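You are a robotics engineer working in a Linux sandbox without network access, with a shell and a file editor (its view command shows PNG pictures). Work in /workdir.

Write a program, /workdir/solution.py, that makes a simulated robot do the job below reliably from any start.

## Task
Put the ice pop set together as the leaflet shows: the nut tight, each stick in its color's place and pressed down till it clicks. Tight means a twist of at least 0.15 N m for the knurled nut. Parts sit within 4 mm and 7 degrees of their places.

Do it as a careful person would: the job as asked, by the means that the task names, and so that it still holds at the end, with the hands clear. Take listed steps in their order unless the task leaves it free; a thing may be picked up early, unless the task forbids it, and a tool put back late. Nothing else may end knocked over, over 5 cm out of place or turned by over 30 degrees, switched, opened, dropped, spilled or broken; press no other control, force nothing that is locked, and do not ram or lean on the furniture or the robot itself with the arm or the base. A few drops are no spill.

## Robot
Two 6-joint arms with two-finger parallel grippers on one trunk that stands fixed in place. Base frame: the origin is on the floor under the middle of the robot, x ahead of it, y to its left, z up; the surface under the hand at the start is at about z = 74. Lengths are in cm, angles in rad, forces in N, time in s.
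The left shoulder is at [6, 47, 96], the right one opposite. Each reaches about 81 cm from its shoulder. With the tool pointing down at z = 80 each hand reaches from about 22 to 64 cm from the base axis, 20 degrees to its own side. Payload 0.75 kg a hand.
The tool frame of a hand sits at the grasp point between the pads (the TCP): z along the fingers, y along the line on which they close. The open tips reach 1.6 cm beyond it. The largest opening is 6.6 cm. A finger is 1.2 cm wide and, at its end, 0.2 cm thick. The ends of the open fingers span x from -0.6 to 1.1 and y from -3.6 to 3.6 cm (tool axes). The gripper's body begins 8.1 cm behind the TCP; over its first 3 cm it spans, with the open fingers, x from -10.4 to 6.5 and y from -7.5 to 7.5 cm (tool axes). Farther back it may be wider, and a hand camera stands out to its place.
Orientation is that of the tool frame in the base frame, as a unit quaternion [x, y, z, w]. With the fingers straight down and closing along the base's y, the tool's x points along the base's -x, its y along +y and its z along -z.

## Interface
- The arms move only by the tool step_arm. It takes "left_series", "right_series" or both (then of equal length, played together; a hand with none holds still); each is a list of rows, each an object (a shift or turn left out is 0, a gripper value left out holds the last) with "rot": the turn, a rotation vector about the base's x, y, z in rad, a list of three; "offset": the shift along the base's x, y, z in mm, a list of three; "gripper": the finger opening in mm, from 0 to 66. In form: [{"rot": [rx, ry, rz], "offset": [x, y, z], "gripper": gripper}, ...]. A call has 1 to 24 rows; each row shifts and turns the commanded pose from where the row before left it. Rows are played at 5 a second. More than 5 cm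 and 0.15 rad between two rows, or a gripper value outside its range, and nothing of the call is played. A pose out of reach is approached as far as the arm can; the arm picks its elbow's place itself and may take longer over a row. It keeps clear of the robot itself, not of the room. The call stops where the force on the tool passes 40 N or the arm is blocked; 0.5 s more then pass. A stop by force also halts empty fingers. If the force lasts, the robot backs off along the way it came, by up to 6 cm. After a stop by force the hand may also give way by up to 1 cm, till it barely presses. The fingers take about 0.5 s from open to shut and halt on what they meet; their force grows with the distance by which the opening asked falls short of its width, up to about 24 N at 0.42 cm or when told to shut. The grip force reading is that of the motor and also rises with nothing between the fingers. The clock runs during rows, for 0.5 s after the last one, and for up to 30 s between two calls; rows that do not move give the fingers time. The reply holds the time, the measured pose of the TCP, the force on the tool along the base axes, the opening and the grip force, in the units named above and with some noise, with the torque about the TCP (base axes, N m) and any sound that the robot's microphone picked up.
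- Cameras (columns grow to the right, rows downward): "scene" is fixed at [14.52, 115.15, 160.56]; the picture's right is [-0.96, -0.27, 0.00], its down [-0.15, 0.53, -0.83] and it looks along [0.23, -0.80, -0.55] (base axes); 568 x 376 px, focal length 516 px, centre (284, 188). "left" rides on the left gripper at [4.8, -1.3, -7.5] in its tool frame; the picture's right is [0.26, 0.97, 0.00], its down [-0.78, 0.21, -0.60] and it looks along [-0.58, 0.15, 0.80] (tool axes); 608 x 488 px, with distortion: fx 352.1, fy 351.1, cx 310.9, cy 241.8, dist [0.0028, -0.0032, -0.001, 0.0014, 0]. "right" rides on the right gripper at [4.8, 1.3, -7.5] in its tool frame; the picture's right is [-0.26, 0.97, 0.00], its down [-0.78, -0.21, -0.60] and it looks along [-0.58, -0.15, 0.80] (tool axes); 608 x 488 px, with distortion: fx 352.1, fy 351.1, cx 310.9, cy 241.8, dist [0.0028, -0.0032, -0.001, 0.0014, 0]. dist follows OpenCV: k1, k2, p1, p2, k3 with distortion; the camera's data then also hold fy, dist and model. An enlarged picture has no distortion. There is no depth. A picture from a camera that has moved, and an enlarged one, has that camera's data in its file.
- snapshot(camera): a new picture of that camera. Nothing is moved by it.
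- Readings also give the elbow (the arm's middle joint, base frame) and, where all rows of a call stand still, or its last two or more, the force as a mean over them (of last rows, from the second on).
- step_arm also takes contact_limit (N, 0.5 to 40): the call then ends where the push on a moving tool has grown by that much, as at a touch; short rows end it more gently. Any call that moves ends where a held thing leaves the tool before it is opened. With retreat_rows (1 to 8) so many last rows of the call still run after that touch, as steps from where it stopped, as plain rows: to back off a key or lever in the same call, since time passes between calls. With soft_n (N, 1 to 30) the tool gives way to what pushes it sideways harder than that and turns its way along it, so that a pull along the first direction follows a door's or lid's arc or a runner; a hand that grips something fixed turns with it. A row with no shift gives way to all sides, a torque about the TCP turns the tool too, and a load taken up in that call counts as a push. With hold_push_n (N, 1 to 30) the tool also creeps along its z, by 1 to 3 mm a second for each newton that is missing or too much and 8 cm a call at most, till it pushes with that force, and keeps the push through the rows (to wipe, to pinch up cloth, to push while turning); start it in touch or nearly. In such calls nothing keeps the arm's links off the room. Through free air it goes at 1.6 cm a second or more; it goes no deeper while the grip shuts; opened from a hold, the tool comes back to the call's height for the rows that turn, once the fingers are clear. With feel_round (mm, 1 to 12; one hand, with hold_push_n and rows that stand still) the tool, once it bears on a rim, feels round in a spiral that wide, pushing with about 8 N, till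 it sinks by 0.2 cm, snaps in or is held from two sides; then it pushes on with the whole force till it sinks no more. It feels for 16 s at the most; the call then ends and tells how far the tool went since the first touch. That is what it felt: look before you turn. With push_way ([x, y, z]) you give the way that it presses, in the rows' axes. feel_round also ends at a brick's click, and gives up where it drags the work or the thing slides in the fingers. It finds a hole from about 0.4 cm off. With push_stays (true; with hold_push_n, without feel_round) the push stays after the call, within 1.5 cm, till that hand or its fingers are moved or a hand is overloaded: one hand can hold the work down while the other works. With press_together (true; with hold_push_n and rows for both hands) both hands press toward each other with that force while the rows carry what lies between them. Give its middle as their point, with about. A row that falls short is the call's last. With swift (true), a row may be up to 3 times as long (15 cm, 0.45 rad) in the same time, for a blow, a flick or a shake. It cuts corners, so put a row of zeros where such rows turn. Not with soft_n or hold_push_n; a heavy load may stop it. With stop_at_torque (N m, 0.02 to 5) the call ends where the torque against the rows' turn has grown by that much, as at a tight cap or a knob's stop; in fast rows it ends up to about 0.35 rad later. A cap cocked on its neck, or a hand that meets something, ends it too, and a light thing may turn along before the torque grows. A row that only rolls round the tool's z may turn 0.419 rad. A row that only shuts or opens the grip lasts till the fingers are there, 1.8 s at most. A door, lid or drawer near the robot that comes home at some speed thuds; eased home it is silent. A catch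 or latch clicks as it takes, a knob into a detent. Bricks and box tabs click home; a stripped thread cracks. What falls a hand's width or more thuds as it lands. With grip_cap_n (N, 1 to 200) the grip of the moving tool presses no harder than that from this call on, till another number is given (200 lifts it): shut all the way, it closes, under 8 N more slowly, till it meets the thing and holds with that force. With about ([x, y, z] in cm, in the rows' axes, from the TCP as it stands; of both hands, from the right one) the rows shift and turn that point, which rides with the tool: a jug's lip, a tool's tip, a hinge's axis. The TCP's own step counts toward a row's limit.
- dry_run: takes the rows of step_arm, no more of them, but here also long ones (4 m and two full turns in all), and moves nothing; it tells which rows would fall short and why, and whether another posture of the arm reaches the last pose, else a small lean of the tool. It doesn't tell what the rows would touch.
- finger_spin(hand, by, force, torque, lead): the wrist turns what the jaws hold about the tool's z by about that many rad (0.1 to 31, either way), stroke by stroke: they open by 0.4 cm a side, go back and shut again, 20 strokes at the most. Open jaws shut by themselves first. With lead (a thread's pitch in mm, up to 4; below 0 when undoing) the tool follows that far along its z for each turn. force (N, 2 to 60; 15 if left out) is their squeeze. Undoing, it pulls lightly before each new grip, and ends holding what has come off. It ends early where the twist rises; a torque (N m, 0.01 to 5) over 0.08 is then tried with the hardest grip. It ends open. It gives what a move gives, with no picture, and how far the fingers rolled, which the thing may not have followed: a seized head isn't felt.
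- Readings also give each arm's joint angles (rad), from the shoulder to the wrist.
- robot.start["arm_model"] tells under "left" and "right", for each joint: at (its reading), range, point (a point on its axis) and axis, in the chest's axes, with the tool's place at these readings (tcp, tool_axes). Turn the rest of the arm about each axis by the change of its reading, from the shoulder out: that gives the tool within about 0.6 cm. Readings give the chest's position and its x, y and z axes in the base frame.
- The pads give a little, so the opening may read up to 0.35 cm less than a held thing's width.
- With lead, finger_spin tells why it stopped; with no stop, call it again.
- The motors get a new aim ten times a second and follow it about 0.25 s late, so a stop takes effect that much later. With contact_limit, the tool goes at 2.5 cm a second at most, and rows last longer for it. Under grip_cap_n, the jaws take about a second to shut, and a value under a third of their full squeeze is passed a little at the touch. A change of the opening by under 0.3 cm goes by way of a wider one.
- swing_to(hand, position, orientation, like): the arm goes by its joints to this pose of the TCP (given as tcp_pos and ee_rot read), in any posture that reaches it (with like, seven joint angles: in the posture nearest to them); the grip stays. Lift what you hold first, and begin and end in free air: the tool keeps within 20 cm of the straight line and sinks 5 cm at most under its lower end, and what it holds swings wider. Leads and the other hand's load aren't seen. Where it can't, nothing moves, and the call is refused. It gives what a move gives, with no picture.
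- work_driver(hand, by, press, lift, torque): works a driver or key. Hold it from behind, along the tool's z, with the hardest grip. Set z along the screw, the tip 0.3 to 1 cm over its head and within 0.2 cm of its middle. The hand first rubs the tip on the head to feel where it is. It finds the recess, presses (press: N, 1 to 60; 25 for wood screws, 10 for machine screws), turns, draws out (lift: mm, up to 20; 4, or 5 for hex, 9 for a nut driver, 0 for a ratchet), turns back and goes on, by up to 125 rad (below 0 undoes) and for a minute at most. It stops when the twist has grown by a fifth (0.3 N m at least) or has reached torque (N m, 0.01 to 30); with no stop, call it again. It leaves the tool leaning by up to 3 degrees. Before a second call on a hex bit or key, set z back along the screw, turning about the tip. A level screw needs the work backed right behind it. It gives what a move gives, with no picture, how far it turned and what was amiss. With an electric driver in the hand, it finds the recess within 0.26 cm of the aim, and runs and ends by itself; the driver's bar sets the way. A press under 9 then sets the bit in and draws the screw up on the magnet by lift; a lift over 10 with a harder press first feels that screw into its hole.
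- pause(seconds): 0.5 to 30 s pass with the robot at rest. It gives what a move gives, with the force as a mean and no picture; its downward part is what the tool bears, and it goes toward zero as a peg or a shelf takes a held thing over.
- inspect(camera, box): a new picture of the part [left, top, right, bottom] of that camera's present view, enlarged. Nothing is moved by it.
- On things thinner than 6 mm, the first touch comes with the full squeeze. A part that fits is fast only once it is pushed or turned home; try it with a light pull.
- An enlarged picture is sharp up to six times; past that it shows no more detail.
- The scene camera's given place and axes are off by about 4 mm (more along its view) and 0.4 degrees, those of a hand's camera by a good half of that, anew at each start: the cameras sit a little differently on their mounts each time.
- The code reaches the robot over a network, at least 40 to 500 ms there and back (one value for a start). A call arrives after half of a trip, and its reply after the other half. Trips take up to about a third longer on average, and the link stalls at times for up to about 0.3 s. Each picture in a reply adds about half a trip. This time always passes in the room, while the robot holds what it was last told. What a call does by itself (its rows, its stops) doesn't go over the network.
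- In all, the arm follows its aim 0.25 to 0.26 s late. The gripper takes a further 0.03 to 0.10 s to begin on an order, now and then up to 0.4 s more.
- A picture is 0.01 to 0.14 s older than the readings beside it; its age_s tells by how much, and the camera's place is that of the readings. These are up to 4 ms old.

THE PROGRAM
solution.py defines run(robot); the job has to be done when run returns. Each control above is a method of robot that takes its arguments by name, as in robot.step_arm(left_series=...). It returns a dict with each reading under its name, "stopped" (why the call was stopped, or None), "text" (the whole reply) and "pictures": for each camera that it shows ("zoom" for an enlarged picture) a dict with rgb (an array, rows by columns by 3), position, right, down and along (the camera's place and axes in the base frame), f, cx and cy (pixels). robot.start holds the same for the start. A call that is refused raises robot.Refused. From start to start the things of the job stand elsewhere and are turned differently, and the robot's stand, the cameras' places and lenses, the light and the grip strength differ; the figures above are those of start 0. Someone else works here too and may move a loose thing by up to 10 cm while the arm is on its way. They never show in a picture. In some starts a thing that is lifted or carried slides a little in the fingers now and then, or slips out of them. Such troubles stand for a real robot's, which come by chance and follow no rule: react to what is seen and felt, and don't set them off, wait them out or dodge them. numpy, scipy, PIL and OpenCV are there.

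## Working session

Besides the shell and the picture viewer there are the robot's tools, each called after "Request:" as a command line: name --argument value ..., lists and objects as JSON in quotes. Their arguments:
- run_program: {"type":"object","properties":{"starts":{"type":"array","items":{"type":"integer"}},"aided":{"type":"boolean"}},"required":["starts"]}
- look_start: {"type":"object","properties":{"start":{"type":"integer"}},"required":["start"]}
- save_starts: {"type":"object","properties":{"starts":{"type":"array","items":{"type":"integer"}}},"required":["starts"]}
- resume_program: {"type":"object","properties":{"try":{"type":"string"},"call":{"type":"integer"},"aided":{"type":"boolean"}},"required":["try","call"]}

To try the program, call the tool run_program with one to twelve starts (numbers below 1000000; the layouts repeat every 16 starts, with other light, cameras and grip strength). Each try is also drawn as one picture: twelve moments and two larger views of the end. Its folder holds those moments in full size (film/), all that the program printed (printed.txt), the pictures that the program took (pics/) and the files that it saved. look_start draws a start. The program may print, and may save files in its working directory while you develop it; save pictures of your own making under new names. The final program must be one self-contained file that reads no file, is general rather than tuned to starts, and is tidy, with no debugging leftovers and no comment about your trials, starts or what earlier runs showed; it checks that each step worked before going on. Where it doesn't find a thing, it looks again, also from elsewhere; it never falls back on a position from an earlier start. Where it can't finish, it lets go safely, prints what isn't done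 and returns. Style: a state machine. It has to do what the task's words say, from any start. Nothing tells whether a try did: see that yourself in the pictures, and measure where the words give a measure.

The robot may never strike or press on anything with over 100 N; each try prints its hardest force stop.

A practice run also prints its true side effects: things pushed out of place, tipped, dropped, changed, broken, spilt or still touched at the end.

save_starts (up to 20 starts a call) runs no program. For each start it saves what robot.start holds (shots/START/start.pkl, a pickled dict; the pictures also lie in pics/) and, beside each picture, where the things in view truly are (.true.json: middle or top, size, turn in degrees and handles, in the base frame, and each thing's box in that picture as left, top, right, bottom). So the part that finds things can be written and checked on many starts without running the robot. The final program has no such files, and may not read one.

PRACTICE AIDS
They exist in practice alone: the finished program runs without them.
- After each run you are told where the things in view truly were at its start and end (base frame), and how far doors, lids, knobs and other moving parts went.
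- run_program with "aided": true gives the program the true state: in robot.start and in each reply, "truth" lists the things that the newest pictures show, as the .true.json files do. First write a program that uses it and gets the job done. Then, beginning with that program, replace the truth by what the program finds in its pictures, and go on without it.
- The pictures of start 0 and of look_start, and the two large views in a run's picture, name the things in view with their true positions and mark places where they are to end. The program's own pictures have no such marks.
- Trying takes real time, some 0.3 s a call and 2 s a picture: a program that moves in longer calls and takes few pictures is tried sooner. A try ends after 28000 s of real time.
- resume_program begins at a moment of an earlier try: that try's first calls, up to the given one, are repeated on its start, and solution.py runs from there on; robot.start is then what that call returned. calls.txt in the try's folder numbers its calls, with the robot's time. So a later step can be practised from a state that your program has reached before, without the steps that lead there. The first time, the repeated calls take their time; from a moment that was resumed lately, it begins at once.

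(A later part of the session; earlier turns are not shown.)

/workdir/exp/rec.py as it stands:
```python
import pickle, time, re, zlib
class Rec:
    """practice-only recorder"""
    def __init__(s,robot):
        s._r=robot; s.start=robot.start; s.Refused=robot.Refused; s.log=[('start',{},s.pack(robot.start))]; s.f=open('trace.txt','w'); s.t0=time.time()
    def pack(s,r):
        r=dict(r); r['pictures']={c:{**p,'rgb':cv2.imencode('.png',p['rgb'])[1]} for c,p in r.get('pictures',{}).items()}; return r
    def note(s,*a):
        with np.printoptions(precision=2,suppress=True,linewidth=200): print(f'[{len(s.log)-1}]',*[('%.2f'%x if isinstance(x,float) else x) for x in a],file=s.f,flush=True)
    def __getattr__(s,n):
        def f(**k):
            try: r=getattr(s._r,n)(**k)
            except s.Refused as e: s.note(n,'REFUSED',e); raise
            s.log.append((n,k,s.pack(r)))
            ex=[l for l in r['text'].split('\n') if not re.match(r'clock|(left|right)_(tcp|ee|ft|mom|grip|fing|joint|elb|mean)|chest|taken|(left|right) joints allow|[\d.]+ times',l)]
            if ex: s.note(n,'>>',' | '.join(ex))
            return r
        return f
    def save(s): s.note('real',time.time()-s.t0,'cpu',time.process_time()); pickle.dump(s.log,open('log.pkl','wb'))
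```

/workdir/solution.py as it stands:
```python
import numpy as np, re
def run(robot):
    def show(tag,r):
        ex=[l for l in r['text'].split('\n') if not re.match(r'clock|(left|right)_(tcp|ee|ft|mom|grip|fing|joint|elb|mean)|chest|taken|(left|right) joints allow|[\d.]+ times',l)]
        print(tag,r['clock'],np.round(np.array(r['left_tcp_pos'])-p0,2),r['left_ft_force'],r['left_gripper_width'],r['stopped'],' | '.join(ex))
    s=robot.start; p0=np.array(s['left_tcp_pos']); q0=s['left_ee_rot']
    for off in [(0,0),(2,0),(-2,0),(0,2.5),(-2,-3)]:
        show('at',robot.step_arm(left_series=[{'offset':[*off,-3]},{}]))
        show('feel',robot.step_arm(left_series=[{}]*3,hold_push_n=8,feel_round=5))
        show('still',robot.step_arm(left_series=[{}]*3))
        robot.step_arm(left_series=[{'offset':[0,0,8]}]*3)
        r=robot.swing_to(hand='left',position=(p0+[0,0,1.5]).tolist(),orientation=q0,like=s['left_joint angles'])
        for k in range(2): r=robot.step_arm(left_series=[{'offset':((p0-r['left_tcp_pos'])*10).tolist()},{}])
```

View /workdir/v/a.png

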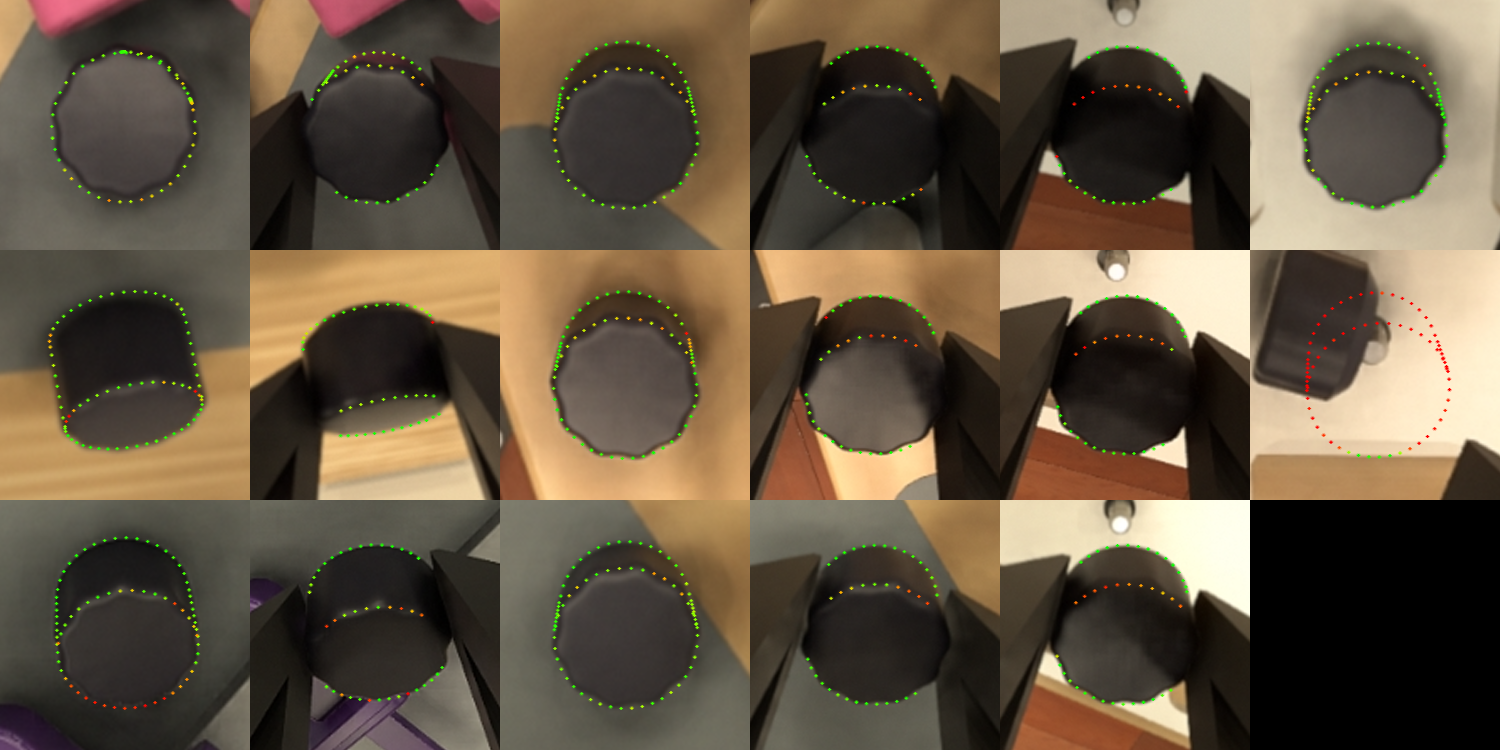

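```bash
cd /workdir && wc -l src/*.py exp/*.py && cat mk.sh && cat src/a_geo.py src/b_shape.py src/c_parts.py
```

```text
    86 src/a_geo.py
   131 src/b_shape.py
    29 src/c_parts.py
    61 src/d_kin.py
   205 src/e_arm.py
   119 src/f_view.py
   138 src/g_fit.py
   127 src/h_calib.py
   199 src/i_find.py
   119 src/j_room.py
   273 src/k_grasp.py
   199 src/l_hands.py
   414 src/m_job.py
    31 exp/base0.py
    22 exp/e1.py
    12 exp/e2.py
    25 exp/e3.py
    18 exp/e4.py
    13 exp/e5.py
    11 exp/e6.py
    13 exp/e7.py
    28 exp/main.py
    19 exp/rec.py
  2292 total
# mk.sh [limit] [stop state] [resume run] [call]
cat src/*.py exp/rec.py exp/main.py > solution.py; echo "LIMIT=${1:-80}; STOP='${2:-}'; RESUME=('${3:-}',${4:-0})" >> solution.py; python -c "import solution"
"""Puts the ice pop set together: stand, frame, nut, molds, sticks.

Lengths are in cm, angles in rad and poses are 4x4 matrices in the base frame.
"""
import collections
import enum
import functools
import itertools

import cv2
import numpy as np
from scipy import ndimage, sparse, spatial

# ---------------------------------------------------------------- geometry

EX, EY, EZ = np.eye(3)
DEG = np.pi / 180
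norm = np.linalg.norm


def unit(v):
    return np.asarray(v, float) / max(norm(v), 1e-12)


def rot(vector):
    return cv2.Rodrigues(np.asarray(vector, float))[0]


def rotvec(matrix):
    return cv2.Rodrigues(np.ascontiguousarray(matrix[:3, :3]))[0].ravel()


def pose(rotation=None, position=(0, 0, 0)):
    T = np.eye(4)
    if rotation is not None:
        T[:3, :3] = rotation
    T[:3, 3] = position
    return T


def shift(x=0., y=0., z=0.):
    return pose(None, (x, y, z))


def turn(vector):
    return pose(rot(vector))


def inv(T):
    return pose(T[:3, :3].T, -T[:3, :3].T @ T[:3, 3])


def apply(T, points):
    return np.asarray(points, float) @ T[:3, :3].T + T[:3, 3]


def delta(A, B):
    """The turn and the shift, along the outer frame's axes, that lead from A to B."""
    return np.r_[rotvec(B[:3, :3] @ A[:3, :3].T), B[:3, 3] - A[:3, 3]]


def moved(T, step):
    return pose(rot(step[:3]) @ T[:3, :3], T[:3, 3] + step[3:])


def angle_between(a, b):
    return float(np.arccos(np.clip(unit(a) @ unit(b), -1, 1)))


def heading(v):
    return float(np.arctan2(v[1], v[0]))


def level(x, y, z, yaw):
    return pose(rot(EZ * yaw), (x, y, z))


def righted(T):
    """A pose that is nearly upright, made exactly so."""
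    return level(*T[:3, 3], heading(T[:3, 0])) if T[2, 2] > .99 else T


def wrap(angle, period=2 * np.pi):
    return (angle + period / 2) % period - period / 2


# ---------------------------------------------------------------- shapes of the parts

def ring(a, b, r, z, x=0., y=0., n=4):
    """A level rounded rectangle with half sizes a, b and corner radius r."""
    r = min(r, a - .01, b - .01)
    points = []
    for k, (sx, sy) in enumerate(((1, 1), (-1, 1), (-1, -1), (1, -1))):
        for t in np.linspace(k, k + 1, n + 1) * np.pi / 2:
            points.append((x + sx * (a - r) + r * np.cos(t), y + sy * (b - r) + r * np.sin(t), z))
    return np.array(points)


def disc(r, z, x=0., y=0., n=20):
    t = np.arange(n) * 2 * np.pi / n
    return np.c_[x + r * np.cos(t), y + r * np.sin(t), np.full(n, z)]


def slab(a, b, r, z0, z1, x=0., y=0.):
    return [ring(a, b, r, z0, x, y), ring(a, b, r, z1, x, y)]


def tongue(a, b, r, root, end):
    """A plate of half width a and half thickness b that runs along z and has a rounded end."""
    s = np.sign(end - root)
    t = np.linspace(0, np.pi / 2, 5)
    side = np.c_[np.r_[a, a - r + r * np.cos(t)], np.r_[root, end - s * r * (1 - np.sin(t))]]
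    outline = np.vstack([side, side[::-1] * [-1, 1]])
    return [np.c_[outline[:, 0], np.full(len(outline), y), outline[:, 1]] for y in (-b, b)]


class Shape:
    """Convex solids, each lofted through rings, with openings in their top faces.

    It keeps points along all edges, and tells which of them a camera sees.
    """

    def __init__(self, solids, openings=(), spacing=.3):
        self.corners, self.planes, self.openings, samples = [], [], list(openings), []
        for index, rings in enumerate(solids):
            self._add_solid(np.array(rings), index, samples, spacing)
        for index, outline, _ in self.openings:
            for p, q in zip(outline, np.roll(outline, -1, 0)):
                self._add_edge(samples, p, q, EZ, unit(np.cross(EZ, q - p)), index, spacing, True)
        (self.point, self.tangent, self.face_a, self.face_b, self.solid, self.length,
         self.is_opening) = map(np.array, zip(*samples))
        self.sharp = np.einsum('ij,ij->i', self.face_a, self.face_b) < .5
        self.on_top = np.maximum(self.face_a[:, 2], self.face_b[:, 2]) > .99
        self.middle = (self.point.min(0) + self.point.max(0)) / 2
        self.half = self.point.max(0) - self.middle
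        self.radius = norm(self.point - self.middle, axis=1).max()
        self.cloud = self.point[np.unique(np.round(self.point / .8), axis=0, return_index=True)[1]]

    def _add_solid(self, rings, index, samples, spacing):
        middle = rings.mean((0, 1))

        def outward(p, u, v):
            normal = unit(np.cross(u, v))
            return normal if normal @ (p - middle) > 0 else -normal

        count = rings.shape[1]
        after = np.roll(rings, -1, 1)
        ends = [outward(r[0], r[count // 3] - r[0], r[2 * count // 3] - r[0]) for r in rings[[0, -1]]]
        sides = [[outward(p, q - p, up - p) for p, q, up in zip(rings[k], after[k], rings[k + 1])]
                 for k in range(len(rings) - 1)]
        faces = [[ends[0]] * count] + sides + [[ends[1]] * count]
        planes = [np.r_[n, n @ r[0]] for n, r in zip(ends, rings[[0, -1]])]
        for k, j in itertools.product(range(len(rings)), range(count)):
            self._add_edge(samples, rings[k, j], after[k, j], faces[k][j], faces[k + 1][j], index, spacing)
            if k < len(sides):
                self._add_edge(samples, rings[k, j], rings[k + 1, j], sides[k][j - 1], sides[k][j], index, spacing)
                planes.append(np.r_[sides[k][j], sides[k][j] @ rings[k, j]])
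        self.corners.append(rings.reshape(-1, 3))
        self.planes.append(np.array(planes))

    @staticmethod
    def _add_edge(samples, p, q, face_a, face_b, index, spacing, opening=False):
        length = norm(q - p)
        count = max(1, round(length / spacing))
        if length > .03:
            for t in (np.arange(count) + .5) / count:
                samples.append((p + t * (q - p), unit(q - p), face_a, face_b, index, length / count, opening))

    def distance(self, points, hollow=False):
        """About how far points in the shape's frame lie outside it; if hollow, its openings count as outside."""
        each = [(points @ planes[:, :3].T - planes[:, 3]).max(1) for planes in self.planes]
        for solid, outline, _ in self.openings if hollow else ():
            low, high = outline[:, :2].min(0), outline[:, :2].max(0)
            each[solid] = np.maximum(each[solid], np.minimum(points[:, :2] - low, high - points[:, :2]).min(1))
        return np.min(each, axis=0)

    def hides(self, eye, points, own=None):
        """Which points lie behind this shape for the eye; all in the shape's frame."""
        hidden = np.zeros(len(points), bool)
        rays = points - eye
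        for index, planes in enumerate(self.planes):
            rate = rays @ planes[:, :3].T
            rate[np.abs(rate) < 1e-9] = 1e-9
            t = (planes[:, 3] - planes[:, :3] @ eye) / rate
            enter = np.where(rate < 0, t, 0).max(1)
            hit = enter < np.where(rate > 0, t, 1).min(1).clip(None, 1) - 1e-4
            if own is not None:
                hit &= own != index
            for solid, outline, through in self.openings:
                if solid == index and through and hit.any():
                    heights = self.corners[index][:, 2]
                    hit &= ~(self._passes(eye, rays, outline, heights.min())
                             & self._passes(eye, rays, outline, heights.max()))
            hidden |= hit
        return hidden

    @staticmethod
    def _passes(eye, rays, outline, z):
        at = eye[:2] + rays[:, :2] * np.minimum((z - eye[2]) / (rays[:, 2:] + 1e-9), 1)
        low, high = outline[:, :2].min(0), outline[:, :2].max(0)
        return (np.abs((2 * at - low - high) / (high - low - .1)) ** 4).sum(1) < 1

    def seen_edges(self, eye, creases):
        """Indices of the edge points that an eye in the shape's frame sees, and which are on its outline."""
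        look = eye - self.point
        a = np.einsum('ij,ij->i', look, self.face_a) > 0
        b = np.einsum('ij,ij->i', look, self.face_b) > 0
        chosen = np.where(self.is_opening, a & creases, (a != b) | (a & self.sharp & creases))
        index = np.flatnonzero(chosen)
        out = self.face_a[index] + self.face_b[index]
        points = self.point[index] + .02 * out
        if not creases:
            points = eye + (points - eye) * 3
        index = index[~self.hides(eye, points, self.solid[index])]
        return index, (a != b)[index]


POST_X, POST_TOP, PIN_TOP, STUD_TOP = 8.8, 7.1, 8., 8.7
FRAME_THICK, FLANGE_Z, MOLD_TOP, NUT_TOP, THREAD = .5, 5.9, 8.75, 1.62, .75
HANDLE_END, BLADE_END = 4.15, -5.38
SLOTS = [(x, y) for y in (3.6, -3.6) for x in (-6.6, 0., 6.6)]

STAND = Shape([slab(11.5, 6.2, 1.6, 0, .9)]
              + [[disc(1.05, .9, x), disc(.8, 1.5, x)] for x in (-POST_X, 0, POST_X)]
              + [[disc(.8, 1.3, x), disc(.8, POST_TOP, x)] for x in (-POST_X, 0, POST_X)]
              + [[disc(r, z, x, n=12) for r, z in ((.3, POST_TOP), (.3, top - .2), (.16, top))]
                 for x, top in ((-POST_X, PIN_TOP), (0, STUD_TOP), (POST_X, PIN_TOP))], spacing=.4)
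FRAME = Shape([slab(11.24, 5.82, 1.25, 0, FRAME_THICK)]
              + [slab(.25, 1.67, .1, FRAME_THICK, 2.5, x) for x in (-10.95, 10.95)],
              [(0, ring(2.36, 1.36, .8, FRAME_THICK, x, y), True) for x, y in SLOTS]
              + [(0, disc(.37, FRAME_THICK, x, n=12), True) for x in (-POST_X, 0, POST_X)], spacing=.4)
MOLD = Shape([[ring(1.8, .72, .55, 0), ring(1.95, .95, .72, .35), ring(2.29, 1.31, .8, FLANGE_Z)],
              slab(2.66, 1.66, 1., FLANGE_Z, 6.2), slab(2.31, 1.31, .82, 6.2, MOLD_TOP)],
             [(2, ring(1.98, .98, .59, MOLD_TOP), False)])
STICK = Shape([slab(2.58, 1.58, .94, 0, .35), tongue(.97, .55, .68, .35, HANDLE_END),
               slab(1.88, .88, .55, -.48, 0), tongue(.52, .15, .48, -.48, BLADE_END)], spacing=.25)
NUT = Shape([[disc(1.17, .08), disc(1.17, NUT_TOP)]], spacing=.2)
MOLD_BOARD = Shape([slab(12.2, 13.5, 1., 0, .5), slab(11.1, 5.9, 1., .5, 3., 0, -7.1)],
                   [(1, ring(2.3, 1.25, .75, 3., x, y), False) for x in (-7.2, 0, 7.2) for y in (-4.05, -10.05)],
                   spacing=.6)
STICK_BOARD = Shape([slab(11., 9., 1., 0, .5), slab(10.5, 5., .8, 5.5, 6.5, 0, 3.4)]
                    + [slab(.3, 4.8, .2, .5, 5.5, x, 3.4) for x in (-9.6, 9.6)],
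                    [(1, ring(.65, .25, .05, 6.5, x, y, 1), False) for x in (-7.2, 0, 7.2) for y in (.4, 6.4)],
                    spacing=.6)
```

```bash
cd /workdir && cat src/d_kin.py src/e_arm.py src/f_view.py
```

```text
# ---------------------------------------------------------------- kinematics

JOINTS = [0, 1, 3, 4, 5, 6]


def from_quaternion(q):
    q = unit(q)
    return rot(unit(q[:3]) * 2 * np.arctan2(norm(q[:3]), q[3]))


class Linkage:
    """One arm's geometry. Joint angles count as on the right arm; the left arm's readings are mirrored."""

    def __init__(self, start, side):
        model = start['arm_model'][side]
        self.signs = np.ones(6) if side == 'right' else np.array([-1., 1, 1, -1, 1, -1])
        shoulder, elbow, wrist = np.array(model['point'])[[1, 3, 5]]
        self.shoulder, self.foot = shoulder + start['chest position'], np.eye(3)
        self.upper, self.fore = norm(elbow - shoulder), norm(wrist - elbow)
        self.hand = norm(model['tcp'] - wrist)
        ahead = rot(EZ * self.signs[0] * model['at'][0])[:, 0]
        self.crook = np.arctan2((elbow - shoulder) @ ahead, (elbow - shoulder)[2]) - model['at'][1]
        self.low, self.high = np.array(model['range'])[JOINTS].T

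    def chain(self, q):
        """The tool's pose, the joints' axes and a point on each axis."""
        base = self.foot @ rot(EZ * q[0])
        elbow = self.shoulder + base @ rot(EY * (q[1] + self.crook)) @ EZ * self.upper
        fore = base @ rot(EY * (q[1] + q[2]))
        wrist = elbow + fore[:, 2] * self.fore
        rolled = fore @ rot(EZ * q[3])
        tool = rolled @ rot(EY * q[4]) @ rot(EZ * q[5])
        axes = np.array([base[:, 2], base[:, 1], base[:, 1], fore[:, 2], rolled[:, 1], tool[:, 2]])
        points = np.array([self.shoulder, self.shoulder, elbow, wrist, wrist, wrist])
        return pose(tool, wrist + tool[:, 2] * self.hand), axes, points

    def forward(self, q):
        return self.chain(q)[0]

    def inverse(self, T):
        """Joint angles with the elbow up and the wrist bent down; None when the pose is too far."""
        reach = (T[:3, 3] - T[:3, 2] * self.hand - self.shoulder) @ self.foot
        cosine = (reach @ reach - self.upper ** 2 - self.fore ** 2) / (2 * self.upper * self.fore)
        if abs(cosine) > 1:
            return None
        bend = np.arccos(cosine)
        lean = (np.arctan2(norm(reach[:2]), reach[2])
                - np.arctan2(self.fore * np.sin(bend), self.upper + self.fore * cosine))
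        waist = heading(reach)
        W = (self.foot @ rot(EZ * waist) @ rot(EY * (lean + bend))).T @ T[:3, :3]
        return np.array([waist, lean - self.crook, bend + self.crook, np.arctan2(W[1, 2], W[0, 2]),
                         np.arccos(np.clip(W[2, 2], -1, 1)), np.arctan2(W[2, 1], -W[2, 0])])

    def slack(self, q):
        """How far the posture is from a joint's end, from a stretched elbow and from a straight wrist."""
        if q is None:
            return -1.
        return min((q - self.low).min(), (self.high - q).min(),
                   (q[2] - self.crook - .2) * .6, (q[4] - .08) / 2, 2.4 - abs(q[3]))


# ---------------------------------------------------------------- moving the arms

FRICTION_BAND = np.array([2.5, 16., 6.5, 2.5, 3.5, 3.]) / 1000
WIDEST, LEAST_SLACK = 6.6, .015


class Trouble(Exception):
    """A step did not work; the state machine decides what to do about it."""


class Arm:
    """Moves one arm in true poses: it allows for the joints' offsets, their sag and their friction."""

    def __init__(self, rig, side):
        self.rig, self.side = rig, side
        self.nominal, self.link = Linkage(rig.reply, side), Linkage(rig.reply, side)
        self.errors, self.gray = np.zeros(18), np.array([.05, -.13])
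        self.held = self.in_hand = self.taken_from = None
        self.lose_aim()

    def adopt(self, errors):
        """Takes on six joint offsets, the camera's turn and shift on its mount, and those of the arm's foot."""
        self.errors = errors
        self.link.foot, self.link.shoulder = rot(errors[12:15]), self.nominal.shoulder + errors[15:]

    def read(self, name):
        return self.rig.reply[f'{self.side}_{name}']

    @property
    def motors(self):
        return np.array(self.read('joint angles'))[JOINTS] * self.link.signs

    @property
    def q(self):
        return self.motors + self.errors[:6]

    @property
    def tool(self):
        return self.link.forward(self.q)

    @property
    def opening(self):
        return self.read('gripper_width')

    def sag(self, q):
        T, axes, points = self.link.chain(q)

        def lever(joint, start, end):
            return axes[joint] @ np.cross(end - start, -EZ)

        upper, fore = lever(1, points[1], points[2]), lever(1, points[2], points[3])
        hand = [lever(j, points[3], T[:3, 3]) for j in range(6)]
        return np.array([0, .7 * upper + .33 * fore + .15 * hand[1], .22 * fore,
                         .36 * hand[3], .36 * hand[4], 0]) / 1000

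    def solve(self, T):
        q = self.link.inverse(T)
        if self.link.slack(q) < 0:
            raise Trouble(f'the {self.side} arm cannot reach that pose')
        return q

    def reaches(self, *poses, slack=.08):
        return all(self.link.slack(self.link.inverse(T)) > slack for T in poses)

    def path(self, start, goal, pace):
        """Postures from one to another, eased at both ends; the TCP goes straight and a load stays level if it can."""
        A, B = self.link.forward(start), self.link.forward(goal)

        def by_joints(t):
            return start + (goal - start) * t

        def straight(t, levelling=0.):
            R = self.link.forward(by_joints(t))[:3, :3]
            up = R @ (A[2, :3] * (1 - t) + B[2, :3] * t)
            R = rot(unit(np.cross(up, EZ)) * angle_between(up, EZ) * levelling) @ R
            return self.link.inverse(pose(R, A[:3, 3] * (1 - t) + B[:3, 3] * t))

        probes = np.linspace(0, 1, 13)
        for at in (functools.partial(straight, levelling=1.), straight, by_joints):
            if all(self.link.slack(at(t)) > -.02 and np.abs(at(t) - by_joints(t)).max() < .9 for t in probes):
                break
        poses = [self.link.forward(at(t)) for t in probes]
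        steps = np.array([delta(a, b) for a, b in zip(poses, poses[1:])])
        size = len(steps) * max(norm(steps[:, 3:], axis=1).max() / pace, norm(steps[:, :3], axis=1).max() / .135)
        speeds = np.ones(int(size) + 1) if size < 1.5 else np.r_[.4, np.ones(int(size) + 1), .4]
        return [at(t) for t in np.cumsum(speeds) / speeds.sum()]

    def rows(self, postures):
        """The rows that lead through these true postures."""
        rows, before = [], self.q
        for q in postures:
            self.way = np.where(np.abs(q - before) > .0012, np.sign(q - before), self.way)
            before = np.where(np.abs(q - before) > .0012, q, before)
            rows += self.rows_to(q - self.errors[:6] - self.sag(q) + self.way * FRICTION_BAND + self.bias)
        return rows

    def rows_to(self, command):
        aim = self.nominal.forward(command)
        step = delta(self.aim, aim)
        self.aim = aim
        count = int(max(norm(step[:3]) / .149, norm(step[3:]) / 4.95)) + 1
        return [{'rot': (step[:3] / count).tolist(), 'offset': (step[3:] * 10 / count).tolist()}
                for _ in range(count)]

    def lose_aim(self):
        self.aim, self.aim_known = self.nominal.forward(self.motors - self.sag(self.motors)), False
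        self.way, self.bias = np.zeros(6), np.zeros(6)

    def find_aim(self):
        """Gives the arm an absolute aim again after a call that has left it unknown; in free air only."""
        self.lose_aim()
        v = rotvec(self.aim)
        self.rig.call('swing_to', hand=self.side, position=self.aim[:3, 3].tolist(),
                      orientation=np.r_[unit(v) * np.sin(norm(v) / 2), np.cos(norm(v) / 2)].tolist(),
                      like=list(self.read('joint angles')))
        self.aim_known = True

    def route(self, poses, pace):
        postures = [self.q]
        for T in poses:
            postures += self.path(postures[-1], self.solve(T), pace)
        return postures[1:]

    def move(self, *poses, pace=4., opening=None, **options):
        rows = self.rows(self.route(poses, pace)) + [{}]
        if opening is not None:
            rows[len(rows) // 2]['gripper'] = opening * 10
        return self.rig.play({self: rows}, **options)

    def settle(self, goal, point=(0, 0, 0), tolerance=.08, tries=4):
        """Trims the pose in free air till a point of the tool is in place; the stiff shoulder rests if it can."""
        target = apply(goal, point)
        for attempt in range(tries + 1):
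            T, axes, pivots = self.link.chain(self.q)
            spot = apply(T, point)
            error = np.r_[delta(T, goal)[:3], target - spot]
            if attempt == tries or (norm(error[3:] * [1, 1, .6]) < tolerance and norm(error[:3]) < 1.5 * DEG):
                return error
            jacobian = np.c_[axes, np.cross(axes, spot - pivots)].T
            for lever, shoulder in ((3., 0.), (10., 1.)):
                weight = np.repeat([lever, 1.], 3)
                weighted = jacobian * weight[:, None] * [1, shoulder, 1, 1, 1, 1]
                step = np.linalg.solve(weighted.T @ weighted + np.eye(6) * (.08 * lever) ** 2, weighted.T @ (error * weight))
                if norm((jacobian @ step - error)[:3]) < 1. * DEG:
                    break
            way = np.where(np.abs(step) > .001, np.sign(step), self.way)
            command = self.nominal.inverse(self.aim) + step + .8 * (way - self.way) * FRICTION_BAND
            self.bias = command - (self.motors + step - self.sag(self.q) + way * FRICTION_BAND)
            self.way = way
            self.rig.play({self: self.rows_to(command) + [{}]})

    def nudge(self, steps):
        """Shifts the aim by these steps; against something fixed this sets the push."""
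        self.aim = pose(None, np.sum(steps, axis=0)) @ self.aim
        self.rig.play({self: [{'offset': (step * 10).tolist()} for step in steps]})

    def roll(self, angle, step=.4, **options):
        """Turns the last joint alone, and tells whether it got all the way."""
        count = int(abs(angle) / step) + 1
        rows = [{'rot': (self.aim[:3, 2] * angle / count).tolist()}] * count
        self.aim = self.aim @ turn(EZ * angle)
        return not self.rig.play({self: rows}, may_stop=True, **options)['stopped']

    @property
    def twist(self):
        """The torque with which the load resists a roll forward."""
        return -np.dot(self.read('moment'), self.tool[:3, 2])

    def grip(self, opening, **options):
        self.rig.play({self: [{'gripper': opening * 10}]}, **options)
        return self.opening

    def look(self):
        return View(self.rig.call('snapshot', camera=self.side)['pictures'][self.side], self)


class Rig:
    """The robot with both arms, and its newest readings."""

    def __init__(self, robot):
        self.robot, self.reply, self.snaps = robot, dict(robot.start), 0
        self.left, self.right = Arm(self, 'left'), Arm(self, 'right')
        self.arms = (self.left, self.right)

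    def call(self, name, **arguments):
        reply = getattr(self.robot, name)(**arguments)
        self.reply.update(reply)
        self.snaps += any(line.startswith('heard') and 'snap' in line for line in reply['text'].splitlines())
        return reply

    def play(self, rows, may_stop=False, **options):
        count = max(map(len, rows.values()))
        for first in range(0, count, 24):
            series = {f'{arm.side}_series': (r + [{}] * (count - len(r)))[first:first + 24] for arm, r in rows.items()}
            reply = self.call('step_arm', **series, **options)
            for arm in rows:
                if reply['stopped'] or f'{arm.side} hand out of reach' in reply['text']:
                    arm.lose_aim()
            if reply['stopped']:
                if may_stop:
                    break
                raise Trouble(reply['stopped'])
        return reply


# ---------------------------------------------------------------- cameras

TABLE, FINGER_TIP = 74., 1.6
FINGER = [[[(.5, 0., 1.6), (.5, .22, 1.6), (-.5, .22, 1.6), (-.5, 0., 1.6)],
           [(2.4, 1.08, -8.), (2.4, 4.6, -8.), (-3.7, 4.6, -8.), (-3.7, 1.08, -8.)]],
          [[(1.6, .65, -3.9), (2.55, .75, -4.7), (3., .9, -5.9), (2.9, 1., -7.2), (1.6, 1., -7.2)],
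           [(1.6, 3.4, -3.9), (2.55, 3.7, -4.7), (3., 4.2, -5.9), (2.9, 4.6, -7.2), (1.6, 4.6, -7.2)]]]
# Ranges of the angle around gray in the plane of log(R/G) and log(B/G), in degrees.
HUES = {'pink': (4, 38), 'purple': (39, 80), 'blue': (100, 165), 'wood': (-85, -42)}


def finger_solids(opening):
    return [(np.array(solid) + [0, opening / 2, 0]) * [1, side, 1] for solid in FINGER for side in (1, -1)]


def downward(position, yaw=0., lean=0., toward=None):
    """A tool pose with the fingers down and the camera looking along yaw; it may lean toward a heading."""
    tip = rot(rot(EZ * (yaw if toward is None else toward)) @ -EY * lean)
    return pose(tip @ rot(EZ * yaw) @ np.diag([-1., 1, -1]), position)


class View:
    """A picture without distortion; its pose follows the newest calibration of its camera."""

    def __init__(self, picture, arm):
        self.arm = arm
        self.posed, self.place = None, None
        self.f, self.centre = picture['f'], np.array([picture['cx'], picture['cy']])
        rgb = np.ascontiguousarray(picture['rgb'], np.uint8)
        if 'dist' in picture:
            lens, ideal = ([[self.f, 0, self.centre[0]], [0, fy, self.centre[1]], [0, 0, 1]]
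                           for fy in (picture.get('fy', self.f), self.f))
            rgb = cv2.undistort(rgb, np.array(lens), np.array(picture['dist'], float), None, np.array(ideal))
        self.rgb, self.size = rgb, np.array(rgb.shape[1::-1])
        self.smooth = cv2.GaussianBlur(rgb.astype(np.float32), (0, 0), .8)
        u, _, vt = np.linalg.svd(np.array([picture['right'], picture['down'], picture['along']]).T)
        self.given = pose(u @ vt, picture['position'])
        self.clear = np.zeros(rgb.shape[:2], np.uint8)
        self.clear[3:-3, 3:-3] = 1
        self.cache = {}
        self.motors, self.opening = arm.motors, arm.opening
        self.mount = inv(arm.nominal.forward(self.motors)) @ self.given
        self.mask_fingers()

    @property
    def pose(self):
        if self.posed is not self.arm.errors:
            self.posed, self.place = self.arm.errors, self.tool @ moved(self.mount, self.arm.errors[6:12])
        return self.place

    @property
    def tool(self):
        return self.arm.link.forward(self.motors + self.arm.errors[:6])

    def mask_fingers(self):
        covered = np.zeros_like(self.clear)
        for solid in finger_solids(self.opening):
            corners = apply(inv(moved(self.mount, self.arm.errors[6:12])), solid.reshape(-1, 3))
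            cv2.fillConvexPoly(covered, cv2.convexHull(self.pixels(corners).astype(np.int32)), 1)
        self.clear[3:-3, 3:-3] = 1 - cv2.dilate(covered, np.ones((11, 11)))[3:-3, 3:-3]

    def pixels(self, local):
        return local[..., :2] / np.maximum(local[..., 2:], .2) * self.f + self.centre

    def project(self, points):
        return self.pixels(apply(inv(self.pose), points))

    def rays(self, pixels):
        """Unit rays in the camera's own axes."""
        rays = np.c_[(np.reshape(pixels, (-1, 2)) - self.centre) / self.f, np.ones(np.size(pixels) // 2)]
        return rays / norm(rays, axis=1, keepdims=True)

    def on_level(self, pixels, z):
        C = self.pose
        rays = self.rays(pixels) @ C[:3, :3].T
        return C[:3, 3] + rays * (z - C[2, 3]) / np.minimum(rays[:, 2:], -1e-3)

    @staticmethod
    def sample(image, pixels, how=cv2.INTER_LINEAR):
        grid = np.clip(pixels, -1e4, 1e4).astype(np.float32)
        values = cv2.remap(image, grid.reshape(len(grid), -1, 2), None, how)
        return values.reshape(pixels.shape[:-1] + image.shape[2:])

    def sees(self, pixels):
        return self.sample(self.clear, pixels, cv2.INTER_NEAREST) > 0 if len(pixels) else np.zeros(0, bool)

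    def chroma(self):
        log = np.log(self.smooth + 4)
        return log[..., [0, 2]] - log[..., [1]] - self.arm.gray.astype(np.float32)

    def tint(self, colour):
        """How much each pixel is of this colour, from 0 to 255."""
        if colour not in self.cache:
            chroma = self.chroma()
            vivid, hue = norm(chroma, axis=2), np.arctan2(chroma[..., 1], chroma[..., 0]) / DEG
            low, high = HUES[colour]
            share = np.clip((vivid - .15) / .3, 0, 1) * np.clip(np.minimum(hue - low, high - hue) / 8 + .5, 0, 1)
            self.cache[colour] = (share * 255).astype(np.uint8)
        return self.cache[colour]


def around_shoulder(arm, bearing, distance, height, spin=0., lean=0., sway=0.):
    """A tool pose by its bearing (positive outward) and distance from the arm's shoulder."""
    s = np.sign(arm.link.shoulder[1])
    x, y, _ = arm.link.shoulder + rot(EZ * s * bearing) @ EX * distance
    return downward((x, y, TABLE + height), s * (bearing + spin), lean, s * (bearing + sway))


def survey_poses(arm):
    """Tool poses from which a hand sees its half of the table, from many sides."""
    return [around_shoulder(arm, *spot) for spot in (
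        (.55, 32, 28, 0., -.2), (0., 28, 30, .2, -.25), (-.5, 32, 27, .1, -.25, .8), (-1., 42, 29, .7, -.25, .6),
        (-1.08, 50, 26, -.3, -.1), (-.75, 46, 29, -1.2, .3, 1.4), (-.25, 44, 27, -1.5, .3, 1.6),
        (.3, 44, 29, -1.5, .3, 1.5), (.15, 56, 27, -2.6, .45, .4), (-.35, 58, 28, -2.5, .5, .5),
        (-.75, 60, 26, -2.2, .55, .5), (-.95, 60, 27, -1., .5, .3), (-.85, 58, 28, 1.5, .5, -.5),
        (-.95, 58, 26, 2.6, .45, -.3), (-.55, 58, 28, 2.6, .5, -.3), (-.6, 44, 26, 1.6, .3, -1.5),
        (-.05, 46, 29, 1.5, .3, -1.4), (.45, 54, 27, 2.4, .45, -.5))]
```

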